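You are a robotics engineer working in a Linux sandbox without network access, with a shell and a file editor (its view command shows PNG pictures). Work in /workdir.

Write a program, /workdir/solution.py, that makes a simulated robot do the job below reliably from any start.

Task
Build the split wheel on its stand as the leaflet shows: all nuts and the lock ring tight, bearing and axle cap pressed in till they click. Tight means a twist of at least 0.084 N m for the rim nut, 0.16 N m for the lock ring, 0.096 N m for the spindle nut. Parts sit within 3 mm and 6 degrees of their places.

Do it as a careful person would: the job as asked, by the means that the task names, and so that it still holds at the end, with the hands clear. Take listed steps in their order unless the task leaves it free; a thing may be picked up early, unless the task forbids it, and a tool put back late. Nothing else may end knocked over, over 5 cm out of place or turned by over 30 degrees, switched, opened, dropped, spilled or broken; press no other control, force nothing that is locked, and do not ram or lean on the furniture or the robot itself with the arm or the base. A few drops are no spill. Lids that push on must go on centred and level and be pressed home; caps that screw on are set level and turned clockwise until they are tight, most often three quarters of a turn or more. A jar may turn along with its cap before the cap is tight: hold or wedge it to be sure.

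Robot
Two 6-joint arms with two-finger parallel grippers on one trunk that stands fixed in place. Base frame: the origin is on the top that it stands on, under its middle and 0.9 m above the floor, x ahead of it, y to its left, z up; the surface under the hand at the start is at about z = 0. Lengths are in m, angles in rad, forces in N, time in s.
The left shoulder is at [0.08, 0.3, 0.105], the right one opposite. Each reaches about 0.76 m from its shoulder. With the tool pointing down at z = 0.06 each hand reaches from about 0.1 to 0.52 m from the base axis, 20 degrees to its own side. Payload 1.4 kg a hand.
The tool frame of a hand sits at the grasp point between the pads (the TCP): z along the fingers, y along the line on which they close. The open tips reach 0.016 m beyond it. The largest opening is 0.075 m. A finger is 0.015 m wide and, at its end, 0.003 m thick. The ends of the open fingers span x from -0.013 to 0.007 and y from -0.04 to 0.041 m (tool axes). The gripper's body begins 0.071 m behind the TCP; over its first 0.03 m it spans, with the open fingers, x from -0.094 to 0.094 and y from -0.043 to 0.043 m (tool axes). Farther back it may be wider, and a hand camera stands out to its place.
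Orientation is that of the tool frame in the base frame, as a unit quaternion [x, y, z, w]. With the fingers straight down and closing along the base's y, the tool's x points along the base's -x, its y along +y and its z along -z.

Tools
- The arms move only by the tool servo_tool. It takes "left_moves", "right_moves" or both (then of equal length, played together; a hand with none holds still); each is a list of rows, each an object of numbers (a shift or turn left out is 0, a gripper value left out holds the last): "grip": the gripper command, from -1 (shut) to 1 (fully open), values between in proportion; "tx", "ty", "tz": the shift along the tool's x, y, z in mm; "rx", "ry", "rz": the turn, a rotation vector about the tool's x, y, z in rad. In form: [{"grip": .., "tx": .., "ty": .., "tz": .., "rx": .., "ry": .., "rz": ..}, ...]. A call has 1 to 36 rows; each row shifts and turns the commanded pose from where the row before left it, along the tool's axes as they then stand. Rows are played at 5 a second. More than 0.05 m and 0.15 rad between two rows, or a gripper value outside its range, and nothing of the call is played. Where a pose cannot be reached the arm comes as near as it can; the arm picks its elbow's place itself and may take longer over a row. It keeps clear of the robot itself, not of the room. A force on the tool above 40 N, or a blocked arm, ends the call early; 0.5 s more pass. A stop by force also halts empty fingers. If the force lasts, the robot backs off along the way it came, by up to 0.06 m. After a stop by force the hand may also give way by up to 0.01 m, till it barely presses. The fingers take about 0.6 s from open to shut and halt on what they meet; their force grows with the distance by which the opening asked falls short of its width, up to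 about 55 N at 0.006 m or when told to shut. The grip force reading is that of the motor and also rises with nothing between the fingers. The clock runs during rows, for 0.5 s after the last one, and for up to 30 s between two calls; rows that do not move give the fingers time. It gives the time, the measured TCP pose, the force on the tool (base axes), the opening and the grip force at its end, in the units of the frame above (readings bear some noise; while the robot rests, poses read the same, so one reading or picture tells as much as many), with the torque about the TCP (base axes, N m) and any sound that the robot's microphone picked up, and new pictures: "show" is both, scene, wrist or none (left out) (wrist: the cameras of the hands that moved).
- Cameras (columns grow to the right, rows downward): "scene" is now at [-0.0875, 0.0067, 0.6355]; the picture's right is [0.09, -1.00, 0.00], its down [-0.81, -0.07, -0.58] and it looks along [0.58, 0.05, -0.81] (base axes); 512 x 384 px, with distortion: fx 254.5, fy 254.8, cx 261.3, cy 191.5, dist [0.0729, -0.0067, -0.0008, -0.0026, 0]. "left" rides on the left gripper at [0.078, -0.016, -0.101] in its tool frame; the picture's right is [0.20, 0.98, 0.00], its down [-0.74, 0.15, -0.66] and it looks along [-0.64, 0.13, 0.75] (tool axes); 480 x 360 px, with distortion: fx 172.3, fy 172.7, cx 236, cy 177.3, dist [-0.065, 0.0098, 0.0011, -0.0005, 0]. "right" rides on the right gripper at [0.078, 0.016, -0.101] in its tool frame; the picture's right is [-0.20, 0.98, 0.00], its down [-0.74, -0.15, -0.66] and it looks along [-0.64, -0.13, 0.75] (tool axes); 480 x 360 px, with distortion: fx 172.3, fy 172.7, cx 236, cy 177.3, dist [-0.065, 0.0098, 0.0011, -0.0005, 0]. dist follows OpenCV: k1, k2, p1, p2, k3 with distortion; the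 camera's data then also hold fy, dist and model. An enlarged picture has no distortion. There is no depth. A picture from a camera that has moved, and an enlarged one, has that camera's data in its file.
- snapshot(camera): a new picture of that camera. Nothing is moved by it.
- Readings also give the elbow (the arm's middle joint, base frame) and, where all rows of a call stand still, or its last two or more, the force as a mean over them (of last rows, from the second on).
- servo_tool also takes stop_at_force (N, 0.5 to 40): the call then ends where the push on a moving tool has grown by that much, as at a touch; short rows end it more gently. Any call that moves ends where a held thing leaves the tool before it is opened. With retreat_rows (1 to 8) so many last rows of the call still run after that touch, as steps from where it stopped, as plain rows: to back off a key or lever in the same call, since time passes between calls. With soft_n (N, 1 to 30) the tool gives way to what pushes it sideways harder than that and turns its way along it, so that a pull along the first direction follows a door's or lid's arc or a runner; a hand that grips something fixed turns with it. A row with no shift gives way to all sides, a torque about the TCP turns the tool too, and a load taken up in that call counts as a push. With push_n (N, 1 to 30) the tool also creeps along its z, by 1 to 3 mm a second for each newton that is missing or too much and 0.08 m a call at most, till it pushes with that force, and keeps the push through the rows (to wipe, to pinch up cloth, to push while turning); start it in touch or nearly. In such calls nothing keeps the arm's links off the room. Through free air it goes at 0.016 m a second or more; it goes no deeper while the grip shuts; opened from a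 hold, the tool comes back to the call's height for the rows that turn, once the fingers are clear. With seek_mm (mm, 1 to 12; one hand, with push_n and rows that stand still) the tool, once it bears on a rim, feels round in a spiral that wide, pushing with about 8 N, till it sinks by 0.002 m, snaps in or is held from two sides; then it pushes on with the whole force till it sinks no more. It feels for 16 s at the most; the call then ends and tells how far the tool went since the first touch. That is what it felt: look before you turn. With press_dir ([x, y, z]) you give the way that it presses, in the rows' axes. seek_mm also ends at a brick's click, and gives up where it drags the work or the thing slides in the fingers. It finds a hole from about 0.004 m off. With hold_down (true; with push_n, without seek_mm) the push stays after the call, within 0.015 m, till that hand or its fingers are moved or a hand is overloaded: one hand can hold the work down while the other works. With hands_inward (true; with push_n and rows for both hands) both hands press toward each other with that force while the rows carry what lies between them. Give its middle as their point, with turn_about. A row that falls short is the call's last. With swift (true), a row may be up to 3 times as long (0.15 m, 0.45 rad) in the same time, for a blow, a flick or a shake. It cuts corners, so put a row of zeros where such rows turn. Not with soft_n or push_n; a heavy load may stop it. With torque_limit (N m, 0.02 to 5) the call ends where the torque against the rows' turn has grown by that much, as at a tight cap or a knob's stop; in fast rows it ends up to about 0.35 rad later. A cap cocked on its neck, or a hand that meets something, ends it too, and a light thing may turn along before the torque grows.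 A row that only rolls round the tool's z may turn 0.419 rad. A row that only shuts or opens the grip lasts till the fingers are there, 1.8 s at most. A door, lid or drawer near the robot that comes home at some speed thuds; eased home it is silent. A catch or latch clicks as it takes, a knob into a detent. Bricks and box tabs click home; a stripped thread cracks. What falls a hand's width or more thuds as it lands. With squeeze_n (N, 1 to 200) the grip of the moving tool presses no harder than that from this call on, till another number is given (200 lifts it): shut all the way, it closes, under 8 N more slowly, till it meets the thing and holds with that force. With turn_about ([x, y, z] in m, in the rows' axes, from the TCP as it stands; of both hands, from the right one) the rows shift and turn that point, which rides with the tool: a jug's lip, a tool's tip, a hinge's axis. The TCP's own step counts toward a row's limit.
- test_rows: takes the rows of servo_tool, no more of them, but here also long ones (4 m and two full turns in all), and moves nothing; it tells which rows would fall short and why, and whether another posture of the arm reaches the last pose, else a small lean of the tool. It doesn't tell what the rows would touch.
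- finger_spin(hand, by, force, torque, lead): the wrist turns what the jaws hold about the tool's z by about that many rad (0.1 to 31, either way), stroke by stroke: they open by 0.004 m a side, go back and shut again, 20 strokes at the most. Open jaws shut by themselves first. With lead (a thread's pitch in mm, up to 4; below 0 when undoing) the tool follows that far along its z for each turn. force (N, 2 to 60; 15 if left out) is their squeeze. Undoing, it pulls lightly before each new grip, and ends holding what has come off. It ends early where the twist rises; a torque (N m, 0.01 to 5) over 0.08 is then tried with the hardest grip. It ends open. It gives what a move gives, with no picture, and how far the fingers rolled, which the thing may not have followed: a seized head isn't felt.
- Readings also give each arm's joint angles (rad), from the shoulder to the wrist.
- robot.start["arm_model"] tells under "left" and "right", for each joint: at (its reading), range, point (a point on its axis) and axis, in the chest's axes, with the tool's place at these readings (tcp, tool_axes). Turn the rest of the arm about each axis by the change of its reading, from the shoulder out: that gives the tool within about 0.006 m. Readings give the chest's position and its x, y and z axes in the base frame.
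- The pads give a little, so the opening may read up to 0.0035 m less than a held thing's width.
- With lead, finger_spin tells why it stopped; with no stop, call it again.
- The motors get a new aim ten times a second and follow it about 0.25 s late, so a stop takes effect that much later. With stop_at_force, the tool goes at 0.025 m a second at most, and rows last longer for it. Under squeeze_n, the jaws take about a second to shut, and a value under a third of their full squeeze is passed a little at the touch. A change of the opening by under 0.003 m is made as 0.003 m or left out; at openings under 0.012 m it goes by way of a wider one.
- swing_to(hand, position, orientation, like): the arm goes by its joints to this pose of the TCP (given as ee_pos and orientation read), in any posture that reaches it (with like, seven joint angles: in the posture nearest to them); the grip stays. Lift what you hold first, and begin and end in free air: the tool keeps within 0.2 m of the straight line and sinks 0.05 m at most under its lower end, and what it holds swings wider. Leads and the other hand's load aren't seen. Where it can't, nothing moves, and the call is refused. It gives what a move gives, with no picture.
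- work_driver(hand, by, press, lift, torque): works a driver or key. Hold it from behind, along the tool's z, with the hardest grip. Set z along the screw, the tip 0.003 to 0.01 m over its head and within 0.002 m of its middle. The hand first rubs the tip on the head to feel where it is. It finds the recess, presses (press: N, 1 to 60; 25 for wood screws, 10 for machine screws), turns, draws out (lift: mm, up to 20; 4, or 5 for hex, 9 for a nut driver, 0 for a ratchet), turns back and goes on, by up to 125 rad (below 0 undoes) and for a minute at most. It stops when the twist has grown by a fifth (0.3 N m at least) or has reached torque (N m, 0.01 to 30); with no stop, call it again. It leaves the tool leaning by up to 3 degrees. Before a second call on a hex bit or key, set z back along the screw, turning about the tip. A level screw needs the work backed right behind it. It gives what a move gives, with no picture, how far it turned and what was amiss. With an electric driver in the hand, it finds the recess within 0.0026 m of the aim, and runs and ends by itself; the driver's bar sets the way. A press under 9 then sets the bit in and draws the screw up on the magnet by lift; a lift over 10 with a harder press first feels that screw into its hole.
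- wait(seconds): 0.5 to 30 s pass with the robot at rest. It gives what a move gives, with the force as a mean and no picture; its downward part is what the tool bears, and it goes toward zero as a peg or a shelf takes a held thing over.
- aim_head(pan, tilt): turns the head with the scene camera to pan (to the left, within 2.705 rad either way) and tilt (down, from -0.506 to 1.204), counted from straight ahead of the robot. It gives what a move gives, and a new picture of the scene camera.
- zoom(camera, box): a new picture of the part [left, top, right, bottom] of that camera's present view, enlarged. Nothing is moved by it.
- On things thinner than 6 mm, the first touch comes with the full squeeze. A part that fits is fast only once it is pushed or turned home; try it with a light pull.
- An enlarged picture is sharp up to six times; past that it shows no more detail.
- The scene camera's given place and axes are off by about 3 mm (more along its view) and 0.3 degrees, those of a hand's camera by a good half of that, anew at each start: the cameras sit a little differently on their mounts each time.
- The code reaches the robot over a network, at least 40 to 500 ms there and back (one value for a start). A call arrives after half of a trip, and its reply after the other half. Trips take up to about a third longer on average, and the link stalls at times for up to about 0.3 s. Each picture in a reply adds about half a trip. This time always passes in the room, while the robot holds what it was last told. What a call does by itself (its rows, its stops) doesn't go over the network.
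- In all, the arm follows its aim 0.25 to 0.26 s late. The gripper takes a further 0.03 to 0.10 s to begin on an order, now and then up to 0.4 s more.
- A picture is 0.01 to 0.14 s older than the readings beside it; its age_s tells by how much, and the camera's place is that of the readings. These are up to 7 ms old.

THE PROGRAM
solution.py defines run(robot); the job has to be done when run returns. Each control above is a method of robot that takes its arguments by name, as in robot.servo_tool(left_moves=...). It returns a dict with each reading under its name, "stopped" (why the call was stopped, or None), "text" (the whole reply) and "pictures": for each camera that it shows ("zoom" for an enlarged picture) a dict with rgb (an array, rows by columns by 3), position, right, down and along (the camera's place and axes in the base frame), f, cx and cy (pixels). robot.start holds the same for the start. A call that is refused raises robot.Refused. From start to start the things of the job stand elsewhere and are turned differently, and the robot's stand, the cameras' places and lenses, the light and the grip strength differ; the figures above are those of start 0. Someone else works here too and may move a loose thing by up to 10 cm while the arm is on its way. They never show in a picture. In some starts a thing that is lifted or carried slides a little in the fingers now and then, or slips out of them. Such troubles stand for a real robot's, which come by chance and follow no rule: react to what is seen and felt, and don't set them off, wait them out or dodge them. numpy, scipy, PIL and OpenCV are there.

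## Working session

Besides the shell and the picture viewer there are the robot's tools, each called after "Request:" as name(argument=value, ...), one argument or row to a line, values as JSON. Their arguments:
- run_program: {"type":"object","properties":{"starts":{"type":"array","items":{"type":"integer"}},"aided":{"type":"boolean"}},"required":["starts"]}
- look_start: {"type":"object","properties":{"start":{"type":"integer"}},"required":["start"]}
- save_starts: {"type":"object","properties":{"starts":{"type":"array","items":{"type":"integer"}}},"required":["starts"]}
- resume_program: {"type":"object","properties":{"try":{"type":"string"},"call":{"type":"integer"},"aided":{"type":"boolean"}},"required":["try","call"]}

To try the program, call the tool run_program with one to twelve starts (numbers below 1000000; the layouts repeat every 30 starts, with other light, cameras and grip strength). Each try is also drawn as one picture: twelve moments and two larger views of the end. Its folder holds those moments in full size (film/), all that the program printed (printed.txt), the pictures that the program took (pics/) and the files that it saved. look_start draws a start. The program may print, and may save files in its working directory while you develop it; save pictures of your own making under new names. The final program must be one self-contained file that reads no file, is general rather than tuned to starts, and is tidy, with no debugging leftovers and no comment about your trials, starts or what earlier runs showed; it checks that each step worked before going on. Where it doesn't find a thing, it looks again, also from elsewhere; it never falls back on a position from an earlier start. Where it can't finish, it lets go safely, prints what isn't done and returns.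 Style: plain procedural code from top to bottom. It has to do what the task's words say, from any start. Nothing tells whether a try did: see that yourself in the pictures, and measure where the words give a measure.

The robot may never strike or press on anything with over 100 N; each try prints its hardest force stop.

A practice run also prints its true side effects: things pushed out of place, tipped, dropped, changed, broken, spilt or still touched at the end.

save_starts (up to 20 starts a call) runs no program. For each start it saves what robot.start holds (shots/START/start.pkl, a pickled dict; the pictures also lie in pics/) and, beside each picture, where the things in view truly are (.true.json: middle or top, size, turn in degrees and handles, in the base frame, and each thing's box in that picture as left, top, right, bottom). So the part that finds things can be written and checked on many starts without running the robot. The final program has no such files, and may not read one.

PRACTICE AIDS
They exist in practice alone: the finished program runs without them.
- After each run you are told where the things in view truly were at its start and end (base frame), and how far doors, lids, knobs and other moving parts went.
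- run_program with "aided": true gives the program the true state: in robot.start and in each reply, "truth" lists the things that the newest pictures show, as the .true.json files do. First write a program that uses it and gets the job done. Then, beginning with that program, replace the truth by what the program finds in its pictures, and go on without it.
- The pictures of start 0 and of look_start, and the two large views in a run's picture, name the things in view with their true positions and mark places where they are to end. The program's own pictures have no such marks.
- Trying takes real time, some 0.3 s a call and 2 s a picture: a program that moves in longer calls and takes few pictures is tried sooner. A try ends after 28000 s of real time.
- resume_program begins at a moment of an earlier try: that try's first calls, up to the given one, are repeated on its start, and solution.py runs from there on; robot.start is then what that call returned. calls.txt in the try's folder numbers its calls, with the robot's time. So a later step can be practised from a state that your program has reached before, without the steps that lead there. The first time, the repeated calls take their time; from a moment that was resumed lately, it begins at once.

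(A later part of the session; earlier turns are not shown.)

```bash
cd /workdir; cat src/h_work.py src/i_fasten.py src/j_main.py
```

```text
# ---------------------------------------------------------------- getting ready and searching

def look_from_afar(world, arm, point, turn=0.0):
    """Looks about a point from a safe distance, with the wrist rolled by about that much. Returns the view."""
    sight = unit(TIP * UP - arm.mount[:3, 3])
    ways = np.array([(yaw, pitch * DEG, distance) for yaw in YAWS for pitch in (0, 12, 24) for distance in (0.11, 0.15)])
    poses = np.array([pointing_down(point, yaw, pitch) @ pose(-TIP * UP - distance * sight) for yaw, pitch, distance in ways])
    q, room = joints_for(arm, poses)
    usable = (room > 0.08) & (clearance(world, arm, q, arm.width) > 29 * MM)
    if not usable.any():
        raise Setback("there is no place to look from")
    costs = np.abs(q[:, 5] - turn) + ways @ [0, 0.5, 5]
    travel(world, arm, poses[np.argmin(np.where(usable, costs, np.inf))])
    view = look(world, arm, about=box_about(pose(point - 20 * MM * UP), 85 * MM, 30 * MM))
    view.gain = arm.gain = colour_gain(world, view, arm.gain)
    return view


def call_up(world, arm):
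    """Makes this arm the one at work: parks the other, and calibrates this one if that is still to do."""
    for other in world.arms:
        if other is not arm:
            park(world, other)
    world.arm, turns, good_looks = arm, [0.5, -0.5, 0, 1.1, -1.1], 0
    while not arm.calibrated:
        if not turns:
            raise Setback(f"the {arm.name} hand can't find its bearings")
        arm.mount_known = arm.mount_known or calibrate_mount(world, arm)
        good_looks += look_from_afar(world, arm, world.hub.pose[:3, 3] + 50 * MM * UP, turns.pop(0)).placed
        arm.calibrated = good_looks >= 2


def search_views(world, part):
    """Yields views in which a lost part may show: from where the hand is, from the head, then from all round."""
    part.searches += 1
    if part.pose is not None and part.searches % 2 and not world.arm.parked:
        under = np.r_[part.pose[:2, 3], floor_under(world, part.pose[None, :3, 3])]
        yield look(world, world.arm, about=box_about(pose(under), radius_of(part.kind) + 45 * MM, 20 * MM))
    yield scene_view(world, 0)
    round_the_wheel = [(0, 0, 0.05), (0.08, 0.08, 0), (0.08, -0.08, 0), (-0.09, 0, 0)]
    along_the_board = [(0, y, 0) for y in (0.16, -0.16, 0.3, -0.3)]
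    for point in world.hub.pose[:3, 3] + np.array(round_the_wheel + along_the_board):
        arm = min(world.arms, key=lambda arm: length(arm.points[0] - point))
        call_up(world, arm)
        for turn in (1.3, -1.3):
            yield look_from_afar(world, arm, point, turn)


def locate(world, part, place):
    """Looks for a lost part, also on its place, on its way down to it and on its pegs. Returns whether it was found."""
    nests = [raised(place.pose, height) for height in [place.rest, *place.gates]]
    nests += [raised(p.pose, shoulder_for(part.kind)) for p in world.parts if p.kind == SHAPES[part.kind].get("peg")]
    return any(find_part(world, view, part, nests) for view in search_views(world, part))


def see(world, arm, part, doubt, least=100):
    """Looks at a part, which counts as lost if it does not show."""
    if not look(world, arm, part, doubt, least=least).seen:
        part.state = "lost"
        raise Setback("it is not where it was")


def home_in(world, arm, part, doubt, target, tolerance):
    """Moves the empty hand till a look at the part shows it at the pose target(), within so many mm along its axes."""
    for attempt in range(4):
        (see if part.state == "loose" else look)(world, arm, part, doubt)
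        miss = difference(target(), tool_pose(arm))
        near = (np.abs(miss[:3] @ target()[:3, :3]) < np.array(tolerance) * MM).all() and length(miss[3:]) < 4 * DEG
        if near or attempt == 3:
            return
        trim(arm)
        move(world, arm, target(), run_up=miss[2] > -8 * MM)


# ---------------------------------------------------------------- picking and placing

def take(world, part, plan):
    """Picks the part up as planned."""
    arm, kind, planned, hover = plan.arm, part.kind, part.pose, hover_height(part)
    above, askew = raised(planned @ plan.grasp, hover), 2 * DEG < lean(planned) < 30 * DEG
    call_up(world, arm)
    if np.trace(tool_doubt(arm, joints_for(arm, above)[0][0])[:3, :3]) > (4.5 * MM) ** 2:
        look_from_afar(world, arm, planned[:3, 3], joints_for(arm, above)[0][0, 5])
    travel(world, arm, above, opening_for(kind, 14))
    see(world, arm, part, doubt_of(part, 3, 0.3 + askew, 3 * askew, 6), least=160)
    if length((part.pose - planned)[:3, 3]) > 8 * MM:
        raise Setback("it has been moved")
    trim(arm)
    move(world, arm, part.pose @ plan.grasp)
    home_in(world, arm, part, doubt_of(part, 0.7, 0.2, askew, 2), lambda: part.pose @ plan.grasp, (2, 2.5, 1.5))
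    if plan.feels:
        follow(world, arm, eased(arm.aim, raised(arm.aim, -3 * MM), 2 * MM))
    play(world, arm, [arm.aim], 0, squeeze_n=GRASPS[kind].get("squeeze", 200))
    if not -4 * MM < arm.width - GRASPS[kind]["across"] * MM < 2.5 * MM:
        part.state = "lost"
        raise Setback("the fingers did not get hold of it")
    grip = inverse(plan.grasp)
    arm.grip = arm.anchor = nudged(grip, difference(inverse(tool_pose(arm)) @ part.pose, grip) * [1, 0, 1, 0, 1, 0])
    arm.held, part.state = part, "held"
    move(world, arm, raised(tool_pose(arm), hover + 5 * MM), 6 * MM)
    trim(arm)
    look(world, arm)


def let_go(world, arm, state, T):
    """Opens the fingers, so that the part comes to lie at the pose, and lifts them clear of it."""
    part, opening = arm.held, max(opening_for(arm.held.kind, 7), arm.width + 7 * MM)
    arm.held, arm.lead, part.state, part.pose = None, np.zeros(6), state, T
    part.doubt = doubt_of(part, 0.35, 0.3, 0.2, 1)
    move(world, arm, tool_pose(arm), opening=opening)
    if arm.width < opening - 3 * MM:
        play(world, arm, [arm.aim], opening)
    withdraw(world, arm)


def set_down(world, arm):
    """Stands the held part on a free spot of the board."""
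    rest = plan_rest(world, arm)
    travel(world, arm, raised(rest, 25 * MM) @ inverse(arm.grip))
    for height in (8 * MM, -1.5 * MM):
        look(world, arm, least=160)
        trim(arm)
        move(world, arm, raised(rest, height) @ inverse(arm.grip), 4 * MM)
    let_go(world, arm, "loose", pose(np.r_[held_pose(arm)[:2, 3], BOARD_SIZE[2]], heading(rest) * UP))


def held_target(arm, place, height):
    """Where the held part is to be, this high over its place, with the tool turned as little as can be."""
    turn = wrapped(heading(held_pose(arm)) - heading(place.pose))
    return raised(place.pose, height) @ about_z(turn - wrapped(turn, place.period) * (place.period > YAW_STEP))


def miss_at(world, arm, place, height):
    """Looks at the held part over its place, and returns the step that would bring it to that height there."""
    look(world, arm, about=box_about(raised(place.pose, height - 15 * MM), max(radius_of(place.kind), 20 * MM), 15 * MM))
    return difference(held_target(arm, place, height), held_pose(arm))


def line_up(world, arm, place, height, tolerance):
    """Brings the held part over its place in free air, looking till it is there."""
    for attempt in range(5):
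        miss, allowed = miss_at(world, arm, place, height), tolerance * (1 + attempt / 4)
        trim(arm)
        if attempt == 4 or (length(miss[:2]) < allowed and abs(miss[2]) < 2.5 * MM and length(miss[3:]) < 40 * allowed):
            return
        move(world, arm, held_target(arm, place, height) @ inverse(arm.grip), run_up=miss[2] > -8 * MM)


def feel_round(world, arm, shift, radius):
    """Shifts the command and leads it round in a spiral, twisting the held part to and fro."""
    aims = []
    for k in range(1, 21):
        size, angle = radius * min(k / 10, 1, (20 - k) / 2), k * np.pi / 4
        step = shift * min(k / 3, 1) + size * np.r_[np.cos(angle), np.sin(angle), 0, 0, 0, 15 * np.sin(angle / 2)]
        aims.append(nudged(arm.aim @ arm.grip, step) @ inverse(arm.grip))
    follow(world, arm, aims)


def sink_to(world, arm, place, height, slack):
    """Lowers the held part to a height, feeling for the way where it catches. Returns whether it came near enough."""
    move(world, arm, held_target(arm, place, height) @ inverse(arm.grip), 5 * MM)
    for radius in (2.5 * MM, 4 * MM, None):
        miss = miss_at(world, arm, place, height)
        if miss[2] > -slack:
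            return True
        if radius:
            feel_round(world, arm, miss * [1, 1, 0, 1, 1, 1] - np.r_[1.5 * MM * UP, 0, 0, 0], radius)
    return False


def thread_on(world, arm, place, gate):
    """Takes the held part down through a tight entry."""
    for attempt in range(3):
        line_up(world, arm, place, gate + 3.5 * MM, 0.7 * MM)
        if sink_to(world, arm, place, gate - 7 * MM, 3.7 * MM):
            return
        move(world, arm, held_target(arm, place, gate + 9 * MM) @ inverse(arm.grip))
    raise Setback("it does not go on")


def deliver(world, arm, place):
    """Carries the held part to the wheel and lets it go on its place; a nut is first given a short turn."""
    place.clicks = world.clicks
    travel(world, arm, raised(plan_goal(world, arm, place), place.rise) @ inverse(arm.grip))
    if place.rise > place.gates[0] + 10 * MM:
        line_up(world, arm, place, place.rise, 2 * MM)
    for gate in place.gates:
        thread_on(world, arm, place, gate)
    height, slack = (place.drop, 4 * MM) if place.drop else (place.rest - 2.5 * MM, 5 * MM)
    if not sink_to(world, arm, place, height, slack):
        raise Setback("it does not go down to its place")
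    if place.first_turn:
        start = raised(tool_pose(arm), -1.5 * MM)
        swing(world, arm, start, place, -place.first_turn, 0.14, torque_limit=place.twist)
    let_go(world, arm, "placed", held_target(arm, place, place.rest))


def sits(part, place):
    """Whether the part lies on its place, though it may still have to be screwed or pressed home."""
    off = (part.pose - place.pose)[:3, 3]
    return length(off[:2]) < 2.5 * MM and -2.5 * MM < off[2] < place.rest + 2.5 * MM and lean(part.pose) < 5 * DEG


# ---------------------------------------------------------------- screwing and pressing

def swing(world, arm, start, place, angle, pace, opening=None, **options):
    """Turns the tool from a true pose about the place's axis, following the thread if the fingers are shut.

    With an opening, the fingers first get time to go there. Returns why that ended early, or None.
    """
    angles = np.linspace(0, angle, int(abs(angle) / pace) + 2)
    angles = angles[1:] if opening is None else np.r_[0, 0, 0, angles]
    sink = place.pitch / (2 * np.pi) * (not opening)
    targets = turned_about(place.pose[:3, 3], angles[:, None] * UP, angles[:, None] * sink * UP) @ start
    aims = aims_for(arm, np.array([joints_to(arm, T) for T in targets]))
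    return play(world, arm, aims, opening, swift=pace > 0.145, **options)


def tighten(world, arm, place, strokes):
    """Turns the gripped nut on in small steps while the wrist has room. Returns whether its twist was reached."""
    start, angle = tool_pose(arm), 0.0
    room = wrapped(heading(start) - strokes.last - np.pi / 2) + np.pi / 2 + YAW_STEP
    while arm.twist < place.twist and angle < room:
        swing(world, arm, turned_about(place.pose[:3, 3], [-angle * UP])[0] @ start, place, -6 * DEG, 0.06)
        angle += 6 * DEG
    return arm.twist >= place.twist


def screw_down(world, arm, nut, place):
    """Turns a nut home stroke by stroke: briskly while it is far from its seat, then slowly till it is tight."""
    strokes, opening, period = plan_strokes(world, arm, nut, place), opening_for(nut.kind, 12), period_of(nut.kind)
    doubt, tight = spread(0.3, 1.5, 0.5, 8), False

    def first_yaw():
        return strokes.first + wrapped(heading(nut.pose) - strokes.first + period / 4, period) - period / 4

    def first_pose():
        return stroke_pose(nut, first_yaw(), strokes.pitch)

    travel(world, arm, raised(first_pose(), place.rise - place.rest + 3 * MM), opening)
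    for stroke in range(30):
        home_in(world, arm, nut, doubt, first_pose, (1.5, 1.5, 1.5))
        before, angle, left = heading(tool_pose(arm)), strokes.last - first_yaw(), (nut.pose - place.pose)[2, 3]
        near = left < place.pitch * abs(angle) / (2 * np.pi) + 0.8 * MM
        stop = swing(world, arm, first_pose(), place, angle, 0.14 if near else 0.35, 0,
                     torque_limit=0.6 * place.twist, squeeze_n=200 if near and period < YAW_STEP else 30)
        if arm.width < (GRASPS[nut.kind]["across"] - 4) * MM:
            nut.state = "lost"
            raise Setback("the fingers did not get hold of it")
        tight = (stop or arm.twist > place.twist / 2) and tighten(world, arm, place, strokes)
        turned = wrapped(heading(tool_pose(arm)) - before + np.pi / 2) - np.pi / 2
        nut.pose = raised(nut.pose, turned * place.pitch / (2 * np.pi)) @ about_z(turned)
        if tight:
            break
        yaw = strokes.last + wrapped(heading(tool_pose(arm)) - strokes.last - np.pi / 2) + np.pi / 2
        swing(world, arm, stroke_pose(nut, yaw, strokes.pitch), place, first_yaw() - yaw, 0.35, opening)
    move(world, arm, tool_pose(arm), opening=opening)
    trim(arm)
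    withdraw(world, arm)
    look(world, arm, nut, doubt)
    if not tight or (nut.pose - place.pose)[2, 3] > 1.5 * MM:
        raise Setback("it binds before it is home" if tight else "it does not get tight")


def press_home(world, arm, part, place):
    """Presses on the part with the fingertips, harder and harder, till it clicks.

    The arm is soft: the force comes from commanding it that far beyond the part.
    """
    if world.clicks > place.clicks:
        return
    offset, doubt = plan_press(world, arm, part, place), spread(0.3, 1, 0.5)
    over_spindle = max((place.pose[2, 3] + place.rise) - top_of(part, place)[2], 8 * MM)
    travel(world, arm, pose(top_of(part, place) + over_spindle * UP) @ offset, place.press)
    if over_spindle > 10 * MM:
        home_in(world, arm, part, doubt, lambda: pose(top_of(part, place) + over_spindle * UP) @ offset, (1.5, 1.5, 2))
    home_in(world, arm, part, doubt, lambda: pose(top_of(part, place) + 4 * MM * UP) @ offset, (0.9, 0.9, 2))
    start, level = arm.aim, tool_pose(arm)[2, 3]
    for depth in np.array([10, 24, 36, 46, 55, 64]) * MM:
        stop = play(world, arm, eased(arm.aim, raised(start, -depth), 4 * MM))
        if stop or world.clicks > place.clicks or tool_pose(arm)[2, 3] < level - 16 * MM:
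            break
    follow(world, arm, eased(arm.aim, raised(start, 4 * MM), 8 * MM))
    trim(arm)
    withdraw(world, arm)
    look(world, arm, part, doubt)
    if world.clicks == place.clicks and (part.pose - place.pose)[2, 3] > 0.4 * place.rest:
        raise Setback("it did not click")


# ---------------------------------------------------------------- the job

def places_on(hub):
    """The leaflet's steps as places in the base frame; the studs are taken crosswise."""
    places = []
    for step in STEPS:
        mm = {key: step.get(key, 0) * MM for key in ("seat", "rest", "drop", "pitch", "press")}
        top = (73.3 if step.get("studs") else 127) * MM
        for x, y in [STUDS[k] for k in (0, 2, 1, 3)] if step.get("studs") else [(0, 0)]:
            places.append(Thing(
                kind=step["kind"], pose=hub @ pose((x * MM, y * MM, mm["seat"])), rise=top + 6 * MM - mm["seat"],
                gates=[gate * MM - mm["seat"] for gate in step["gates"]], twist=step.get("twist"),
                period=period_of(step["kind"]) if step["kind"] == "outer rim" else YAW_STEP,
                first_turn=60 * DEG * ("pitch" in step), pressed="press" in step, clicks=0, tries=0, **mm))
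    return places


def back_off(world, arm):
    """Gets the hand clear after a setback, opening it first unless it holds a part."""
    try:
        if not arm.held:
            play(world, arm, [arm.aim], min(max(arm.width + 8 * MM, 25 * MM), OPENING))
        withdraw(world, arm)
        trim(arm)
    except Setback as setback:
        print(f"The {arm.name} hand could not back off: {setback}.")


def shift(world, part):
    """Lifts a part, however it lies, and stands it on a free spot."""
    plan = plan_lift(world, part)
    if plan is None:
        part.state = "lost"
        raise Setback("it can't be reached")
    take(world, part, plan)
    set_down(world, plan.arm)


def fit_step(world, part, place):
    """Does the next thing that brings the part nearer to being fitted. Returns whether it now is."""
    if part.state == "loose" and sits(part, place):
        part.state = "placed"
    elif part.state == "loose":
        plan = plan_carry(world, part, place) if lean(part.pose) < 30 * DEG else None
        take(world, part, plan) if plan else shift(world, part)
        place.tries = 0
    elif part.state == "held":
        place.tries += 1
        deliver(world, world.arm, place) if place.tries <= 2 else set_down(world, world.arm)
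    else:
        if world.arm.parked:
            look_from_afar(world, world.arm, place.pose[:3, 3])
        see(world, world.arm, part, doubt_of(part, 0.5, 3, 1, 3))
        if not sits(part, place):
            part.state = "loose"
            raise Setback("it has not gone down to its place")
        if place.pitch:
            screw_down(world, world.arm, part, place)
        if place.pressed:
            press_home(world, world.arm, part, place)
        return True
    return False


def clear_step(world, part, place):
    """Does the next thing that gets the part out of the tyre's way. Returns whether it now is."""
    if part.state == "held":
        set_down(world, world.arm)
    elif in_the_way(world, part):
        shift(world, part)
    else:
        return True
    return False


def in_the_way(world, part):
    """Whether the part would be out of the fingers' reach under the tyre's bulge."""
    return length((part.pose - world.hub.pose)[:2, 3]) - radius_of(part.kind) < radius_of("tyre") + 8 * MM


def persist(world, step, part, place):
    """Repeats a step till it is finished, recovering from setbacks and looking for the part when it is lost."""
    troubles = []
    for attempt in range(30):
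        try:
            if part.state == "lost" and not locate(world, part, place):
                break
            if step(world, part, place):
                return
        except Setback as setback:
            print(f"Trouble with the {part.kind}: {setback}.")
            back_off(world, world.arm)
            troubles.append(str(setback))
            if troubles.count(str(setback)) > 5:
                break
    raise Setback(f"the {part.kind} " + ("is nowhere to be seen" if part.state == "lost" else "could not be fitted"))


def put_away(world):
    """Puts down whatever is still held and takes the hands clear."""
    for arm in sorted(world.arms, key=lambda arm: arm.parked):
        for attempt in range(3):
            try:
                if arm.held:
                    set_down(world, arm)
                park(world, arm)
            except Setback as setback:
                print(f"Trouble with the {arm.name} hand: {setback}.")
                back_off(world, arm)


def run(robot):
    todo = places_on(np.eye(4))
    kinds = ["hub"] + sorted((place.kind for place in todo), key=list(SHAPES).index)
    world = Thing(robot=robot, arms=[make_arm(robot.start, name) for name in ("left", "right")],
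                  parts=[Thing(kind=kind, pose=None, state="lost", searches=0) for kind in kinds],
                  boxes=[], scene_error=np.eye(4), scene_gain=1.0, clicks=0)
    world.hub, world.arm = world.parts[0], world.arms[0]
    try:
        survey(world)
        todo = places_on(world.hub.pose)
        call_up(world, min(world.arms, key=lambda arm: length(arm.points[0] - world.hub.pose[:3, 3])))
        for part in [part for part in world.parts if part.state == "loose" and in_the_way(world, part)]:
            persist(world, clear_step, part, next(place for place in todo if place.kind == part.kind))
        while todo:
            spares = [part for part in world.parts if part.kind == todo[0].kind and part.state != "placed"]
            persist(world, fit_step, min(spares, key=lambda part: part.state == "lost"), todo[0])
            print(f"Fitted: {todo.pop(0).kind}.")
    except Setback as setback:
        print(f"Stopped, since {setback}. Not done: {', '.join(place.kind for place in todo)}.")
    put_away(world)
```

```bash
cd /workdir; cat devtail.py exp3.py dv.py; cat /tmp/mem.py; free -m; nproc
```

```text
# ================================================================ dev only
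import pickle, time, traceback, builtins
np.set_printoptions(precision=2, suppress=True, linewidth=250, formatter={'float':lambda v:'%.2f'%v if abs(v)<0.995 else '%.1f'%v})
STARTS={254.5:0,219.5:1,217.9:2,213.0:3,194.9:4,206.7:5,206.9:6,235.1:7,207.9:8,193.5:9,185.2:10,240.7:11,200.6:12,196.0:13,199.0:14,206.4:15,207.2:16,198.5:17,216.7:18,244.1:19}
D=Thing(calls=0,time=0.0,file=None,truth=None,depth=0,pictures=[],world=None)
def mmdeg(x): return np.r_[x[:3]*1000,np.degrees(x[3:])]
def log(*a):
    if D.file is None: D.file=open('log.txt','a')
    builtins.print('%4d %6.1f'%(D.calls,D.time)+' '*D.depth,*a,file=D.file,flush=True)
def print(*a):
    log('PRINT',*a)
    if not a[0].startswith('Fitted'): builtins.print('%d'%D.calls,*a)
class Spy:
    def __init__(s,robot): s._r=robot; s.start=robot.start; s.Refused=robot.Refused
    def __getattr__(s,name):
        f=getattr(s._r,name)
        def call(**k):
            try: r=f(**k)
            except s.Refused as e: log('REFUSED',name,e);raise
            D.calls+=1;D.time=r.get('time',D.time)
            if name in('zoom','snapshot'):
                D.picture=list(r['pictures'].values())[0];D.pictures=D.pictures[-9:]+[D.picture];D.truth=r.get('truth');return r
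            hand='right' if 'right_moves' in k else 'left';rows=k.get(hand+'_moves',[])
            extra=[l for l in r['text'].split('\n') if not l.startswith(('left_','right_','time','chest','head','left joints','right joints')) and l.strip()]
            log('>',hand[0] if rows else name,len(rows),{a:b for a,b in k.items() if not a.endswith('moves')} or '','F',np.array(r[hand+'_wrist_force']),'Tq',np.array(r[hand+'_torque']),'w %.1f'%(r[hand+'_grip_width']*1000),'gf',r[hand+'_gripper_force'],'z %.1f'%(1000*r[hand+'_ee_pos'][2]),'q5,7',np.array(r[hand+'_joint angles'])[[4,6]],r['stopped'] or '',' | '.join(extra)[:300])
            return r
        return call
def frozen(world):
    r=world.robot;world.robot=None;lens=[a.lens for a in world.arms]
    for a in world.arms: a.lens=None
    b=pickle.dumps(world);world.robot=r
    for a,l in zip(world.arms,lens): a.lens=l
    return b
def short(x):
    if isinstance(x,Thing): return getattr(x,'kind',None) or getattr(x,'name',None) or ('plan %s cost %.1f'%(x.arm.name,x.cost)+' pitch %.0f'%(lean(x.grasp@pose(turn=(0,np.pi,0)))/DEG)+' feels'*bool(x.feels) if hasattr(x,'grasp') else 'strokes %s'%np.degrees([x.pitch,x.first,x.last]) if hasattr(x,'first') else '')
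    if isinstance(x,np.ndarray): return '%s yaw %.0f'%(x[:3,3]*1000,heading(x)/DEG) if x.shape==(4,4) else str(mmdeg(x)) if x.shape==(6,) else str(x*1000) if x.shape==(3,) else ''
    if isinstance(x,float): return '%.4g'%x
    return '' if callable(x) or isinstance(x,list) else str(x)
def traced(name,after=None,enter=True):
    f=globals()[name]
    def g(*a,**k):
        text=' '.join(filter(None,map(short,a)))+(' %s'%k if k else '');t=time.process_time()
        if enter: log(name.upper(),text)
        D.depth+=1
        try: r=f(*a,**k)
        finally: D.depth-=1
        t=time.process_time()-t
        if after or not enter: log('='+name,'' if enter else text,'->',short(r),after(*a) if after else '','%.1fs'%t if t>1 and not enter else '')
        return r
    globals()[name]=g
def truth_of(kind,near=None):
    T=D.truth
    if not T: return ''
    things=T['things'] if isinstance(T,dict) and 'things' in T else T
    found=[t for t in things if kind in t['name']]
    if near is not None: found=sorted(found,key=lambda t:length(np.array(t['centre'])-near[:3,3]))[:1]
    return 'TRUTH '+' '.join('%s t%s y%s'%(np.array(t['centre'])*1000,t.get('tilt'),t.get('yaw')) for t in found)
def lagging(world,arm,target,*a): return 'miss %s lag %s'%(mmdeg(difference(target,tool_pose(arm))),mmdeg(difference(arm.aim,arm.reading))[:3])
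def held_off(world,arm,place,*a): return 'off %s %s'%(mmdeg(difference(held_pose(arm),held_target(arm,place,0))),truth_of(place.kind,held_pose(arm)))
def part_off(world,arm,part,place): return 'off %s %s'%(mmdeg(difference(part.pose,place.pose)),truth_of(part.kind,part.pose))
for n in('move','travel'): traced(n,lagging,False)
for n in('line_up','sink_to'): traced(n,held_off)
for n in('screw_down','press_home'): traced(n,part_off)
for n in('take','let_go','set_down','deliver','feel_round','tighten','back_off','shift','locate','call_up','park','look_from_afar','home_in','withdraw'): traced(n)
for n in('plan_carry','plan_lift','plan_goal','plan_rest','plan_strokes','plan_press','calibrate_mount','find_board'): traced(n,None,False)
traced('swing',lambda w,arm,*a:'yaw %.1f lag %s'%(heading(tool_pose(arm))/DEG,mmdeg(difference(arm.aim,arm.reading))),False)
_match_view,_follow_grip,_look,_find_part,_scene_view=match_view,follow_grip,look,find_part,scene_view
def match_view(world,arm,view,part,doubt,slack):
    f=_match_view(world,arm,view,part,doubt,slack);D.fits=list(f.fits)
    D.note+=' m=%.2f n=%d dtool %s'%(f.match,f.count,mmdeg(difference(f.tool.pose,tool_pose(arm))))
    if part: g=f.fits[-1];D.note+=' | %s m=%.2f n=%d d %s %s'%(g.kind,g.match,g.count,mmdeg(difference(g.pose,part.pose)),truth_of(g.kind,g.pose))
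    D.drawn=[(project(view,carried(g.pose,g.points)),(255,0,255)) for g in f.fits];return f
def follow_grip(world,arm,view):
    before=held_pose(arm);g=_follow_grip(world,arm,view)
    D.note+=' | held m=%.2f n=%d d %s%s'%(g.match,g.count,mmdeg(difference(g.pose,before)),' MOVED'*g.moved)
    D.drawn.append((project(view,carried(g.pose,g.points)),(0,255,0)));return g
def save_picture(view,name,text):
    im=view.rgb.clip(0,255).astype(np.uint8)
    for uv,c in D.drawn:
        uv=np.rint(uv).astype(int).clip(0,np.array(im.shape[1::-1])-1);im[uv[:,1],uv[:,0]]=c
    cv2.putText(im,text,(3,14),0,0.45,(255,255,0),1);cv2.imwrite(name,im[...,::-1],[1,90])
def look(world,arm,part=None,doubt=None,about=None,least=100):
    state=frozen(world);D.note='';view=_look(world,arm,part,doubt,about,least)
    pickle.dump((state,arm.name,D.picture,[k for k,p in enumerate(world.parts) if p is part],doubt),open('v%04d.pkl'%D.calls,'wb'))
    log('look'+D.note,'' if view.placed else 'UNPLACED','UNSEEN' if part and not view.seen else '');save_picture(view,'v%04d.jpg'%D.calls,str(D.calls));return view
def scene_view(world,pan):
    view=_scene_view(world,pan);pickle.dump((frozen(world),D.pictures),open('s%04d.pkl'%D.calls,'wb'));D.drawn=[];save_picture(view,'s%04d.jpg'%D.calls,'');return view
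def find_part(world,view,part,nests=()):
    t=time.process_time();ok=_find_part(world,view,part,nests)
    log('find',part.kind,ok and '%s lean %.0f %s'%(short(part.pose),lean(part.pose)/DEG,truth_of(part.kind,part.pose)),'%.1fs'%(time.process_time()-t));return ok
_persist=persist
def persist(world,step,part,place):
    log('CHECKPOINT',part.kind);open('cp%04d.pkl'%D.calls,'wb').write(frozen(world));D.world=world
    _persist(world,step,part,place)
    log('RESULT',part.kind,mmdeg(difference(part.pose,place.pose)),truth_of(part.kind,part.pose))
_run=run
def run(robot):
    D.start=STARTS.get(round(robot.start['pictures']['scene']['f'],1),-1)
    if 'prepare' in globals(): prepare(D.start)
    try: _run(Spy(robot))
    except Exception:
        log('CRASH',traceback.format_exc());builtins.print(traceback.format_exc()[-400:])
    builtins.print('end',D.calls,D.time)


# ---- batch A: partial jobs
_deliver=deliver
def deliver(world,arm,place):
    if 'nut' not in place.kind: return _deliver(world,arm,place)
    travel(world,arm,raised(plan_goal(world,arm,place),place.rise)@inverse(arm.grip))
    line_up(world,arm,place,place.gates[0]+3.5*MM,0.7*MM)
    sink_to(world,arm,place,place.gates[0]-7*MM,3.7*MM)
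    h=(held_pose(arm)-place.pose)[2,3]
    if h>place.gates[0]-0.7*MM:
        move(world,arm,held_target(arm,place,place.gates[0]+9*MM)@inverse(arm.grip));raise Setback('dev: on top')
    if h<place.gates[0]-3.7*MM: sink_to(world,arm,place,1*MM,12*MM)
    place.rest=(held_pose(arm)-place.pose)[2,3];log('REST',place.rest*1000)
    swing(world,arm,raised(tool_pose(arm),-1.5*MM),place,-place.first_turn,0.14,torque_limit=place.twist)
    log(held_off(world,arm,place))
    let_go(world,arm,'placed',held_target(arm,place,place.rest))
def fumble(world,part,spot,tilt):
    plan=plan_lift(world,part);take(world,part,plan);arm=plan.arm
    if spot is None: spot=free_spots(world,part.kind)[0][0]
    rests=np.array([pose(spot+(25*MM+radius_of(part.kind)*np.sin(tilt*DEG))*UP,yaw*UP)@pose(turn=tilt*DEG*inverse(arm.grip)[:3,1]*-1) for yaw in YAWS])
    costs=pose_costs(world,arm,rests@inverse(arm.grip),10*MM,arm.width+.012,[]);log('FUMBLE',part.kind,costs.min())
    travel(world,arm,rests[np.argmin(costs)]@inverse(arm.grip))
    part.pose,part.state=held_pose(arm),'lost';arm.held=None
    play(world,arm,[arm.aim],arm.width+.012);back_off(world,arm)
def regain_step(world,part,place):
    if part.state=='held':
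        set_down(world,world.arm);return getattr(part,'regained',False)
    plan=plan_carry(world,part,place) if lean(part.pose)<30*DEG else None
    take(world,part,plan) if plan else shift(world,part)
    part.regained=bool(plan);return False
JOBS={0:'R w0 n0 w1 n1!',1:'R w2 n2 w3 n3',2:'S T B G W N C',3:'T B G W N! C',4:'R D O L',5:'Y R w0 w1 w2 w3',
 6:'fn0:55 rn0 fT:40 T',7:'R fw0:10 w0 fW:10 rW',8:'fC:55 rC fG:55 rG fB:30 rB',9:'R fD:10 D fO:5 O',10:'right R D T B',11:'R gw0:5 w0 gn0:50 rn0'}
KINDS=dict(Y='tyre',R='outer rim',w='rim washer',n='rim nut',D='disc spacer',O='brake rotor',L='lock ring',T='spacer tube',B='hub bearing',G='axle spacer',W='wide washer',N='spindle nut',S='spindle nut',C='axle cap')
def _run(robot):
    kinds=["hub"]+sorted((p.kind for p in places_on(np.eye(4))),key=list(SHAPES).index)
    world=Thing(robot=robot,arms=[make_arm(robot.start,n) for n in("left","right")],parts=[Thing(kind=k,pose=None,state="lost",searches=0) for k in kinds],boxes=[],scene_error=np.eye(4),scene_gain=1.0,clicks=0)
    world.hub,world.arm=world.parts[0],world.arms[0]
    survey(world);places=places_on(world.hub.pose);jobs=JOBS[D.start].split();mine={}
    if jobs[0]=='right': world.arms=world.arms[1:];jobs.pop(0)
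    call_up(world,world.arms[0])
    for job in jobs:
        if D.time>LIMIT: break
        log('JOB',job);name,_,tilt=job.rstrip('!').partition(':');mode=name[0] if name[0] in 'fgr' else '';name=name[len(mode):]
        kind=KINDS[name[0]];place=[p for p in places if p.kind==kind][int(name[1:] or 0)]
        part=mine.setdefault(name,[p for p in world.parts if p.kind==kind and p.state!='placed'][0])
        if job.endswith('!'): place.twist=0.9
        try:
            if name=='S': persist(world,clear_step,part,place)
            elif mode in('f','g'): fumble(world,part,None if mode=='f' else world.hub.pose[:3,3]+[-.048,0,.059],float(tilt))
            else: persist(world,regain_step if mode else fit_step,part,place)
        except Setback as e:
            print('Job %s failed: %s'%(job,e))
            if world.arm.held: break
    put_away(world)
LIMIT=430
_ask=ask
class Late(Exception): pass
def ask(world,control,**k):
    if D.time>LIMIT+90: raise Late()
    return _ask(world,control,**k)
import sys,glob,pickle,time,json,os
import numpy as np, cv2
from PIL import Image
np.set_printoptions(precision=2,suppress=True,linewidth=190)
_src=''.join(open(f).read() for f in sorted(glob.glob('/workdir/src/*.py')))
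open('/tmp/all.py','w').write(_src)
exec(compile(_src,'/tmp/all.py','exec'),globals())
def tile(ims,cols,out='/tmp/m.png'):
    h=max(i.shape[0] for i in ims);w=max(i.shape[1] for i in ims)
    M=np.zeros((h*((len(ims)+cols-1)//cols),w*cols,3),np.uint8)
    for k,i in enumerate(ims): M[k//cols*h:k//cols*h+i.shape[0],k%cols*w:k%cols*w+i.shape[1]]=i
    Image.fromarray(M).save(out)
TRUE=[('hub',.314,.092,.009),('tyre',.324,.294,.009),('disc spacer',.244,-.01,.009),('lock ring',.244,-.08,.009),('hub bearing',.308,-.022,.009),('axle spacer',.308,-.07,.009),('wide washer',.23,.176,.018),('spindle nut',.219,.114,.009),('spacer tube',.24,-.158,.009),('axle cap',.402,.186,.009),('outer rim',.352,-.178,.009),('brake rotor',.262,-.279,.019)]+[('rim washer',x,.422,.018) for x in(.272,.312,.352,.392)]+[('rim nut',x,y,.009) for x in(.36,.402) for y in(-.018,-.062)]
def mmdeg(x): return np.r_[x[:3]*1000,np.degrees(x[3:])]
def empty_world(start=None):
    kinds=['hub']+sorted((p.kind for p in places_on(np.eye(4))),key=list(SHAPES).index)
    w=Thing(robot=None,arms=[make_arm(start,n) for n in('left','right')] if start else [],arm=None,parts=[Thing(kind=k,pose=None,state='lost',searches=0) for k in kinds],boxes=[],scene_error=np.eye(4),scene_gain=1.0,clicks=0)
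    w.hub=w.parts[0];return w
def load_survey(s,run='010'):
    lens,tiles,T=pickle.load(open(f'/workdir/runs/{run}_start{s}/survey.pkl','rb'))
    v=overview(tiles,lens['position']);v.viewer=viewer_at(v.pose,spread());return v
def draw_parts(view,viewer,parts,held=None):
    im=view.rgb.clip(0,255).astype(np.uint8).copy();fits=[fit_of(p.kind,p.pose,spread()) for p in parts]
    trace_edges(view,viewer,fits,[])
    sets=[(f,(255,0,255)) for f in fits]
    if held:
        load,viewer.load=viewer.load,[];h=fit_of(held.kind,held.pose,spread());trace_edges(view,viewer,[h],fits);viewer.load=load;sets.append((h,(0,255,0)))
    for f,c in sets:
        uv=np.rint(project(view,carried(f.pose,f.points))).astype(int);im[uv[:,1],uv[:,0]]=c
    return im
LEAF=Thing(pose=pose((0.428+0.15*np.tan(12*DEG),0.029,0.15),(0,12*DEG,0)),size=np.array([0.01,0.44,0.307]))
def old_view(s,n,run='010'):
    """an old logged hand view as (world, arm, view, wanted part) of the present code"""
    b,name,pic,wanted,gd=pickle.load(open(f'/workdir/runs/{run}_start{s}/v{n:04d}.pkl','rb'));o=pickle.loads(b)
    w=empty_world(pickle.load(open(f'/workdir/shots/{s}/start.pkl','rb')));oa=[a for a in o.arms if a.name==name][0];a=[a for a in w.arms if a.name==name][0]
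    a.__dict__.update({k:v for k,v in oa.__dict__.items() if k in a.__dict__});a.anchor=a.grip
    w.parts=o.parts;w.hub=o.parts[0];w.board=Thing(pose=pose((.314,.054,.0045)),size=BOARD_SIZE);w.leaflet=LEAF;w.boxes=[w.board,LEAF];w.arm=a
    for p in w.parts: p.state={'fitted':'placed'}.get(p.state,p.state)
    w.hub.state='fixed'
    for k,*p in TRUE:
        if 'peg' in SHAPES[k]: w.parts.append(Thing(kind=SHAPES[k]['peg'],pose=pose((p[0],p[1],.009)),state='fixed',doubt=spread(0.5,0.1)))
    return w,a,view_of(pic,modelled_tool(a)@a.mount),(w.parts[wanted[0][0]] if wanted else None)
def crop_at(view,T,r,size=300,im=None):
    c=project(view,T[None,:3,3])[0];h=r*view.f/length(T[:3,3]-view.pose[:3,3]);k=size/(2*h)
    M=np.array([[k,0,size/2-k*c[0]],[0,k,size/2-k*c[1]]])
    return cv2.warpAffine((view.rgb if im is None else im).clip(0,255).astype(np.uint8),M,(size,size),flags=cv2.INTER_CUBIC),M
def crop_fit(view,fit,r,size=300):
    im,M=crop_at(view,fit.pose,r,size)
    for u in project(view,carried(fit.pose,fit.points))@M[:,:2].T+M[:,2]: cv2.circle(im,tuple(np.rint(u).astype(int).tolist()),1,(255,0,255),-1)
    cv2.putText(im,'%.2f n%d'%(fit.match,fit.count),(3,14),0,0.5,(255,255,0),1)
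    return im
import resource
exec(open('/workdir/dv.py').read())
def m(t): print(t,resource.getrusage(0).ru_maxrss//1024,'MB','%.1fs'%time.process_time())
m('import');v=load_survey(3);m('overview');w=empty_world();find_board(w,v);m('board');w.boxes=find_leaflet(w,v);w.leaflet=w.boxes[0];v.gain=colour_gain(w,v,1.0);m('leaflet')
for p in w.parts[:]: find_part(w,v,p);m(p.kind)
               total        used        free      shared  buff/cache   available
Mem:            3984         320        3230          13         658        3664
Swap:              0           0           0
2
```

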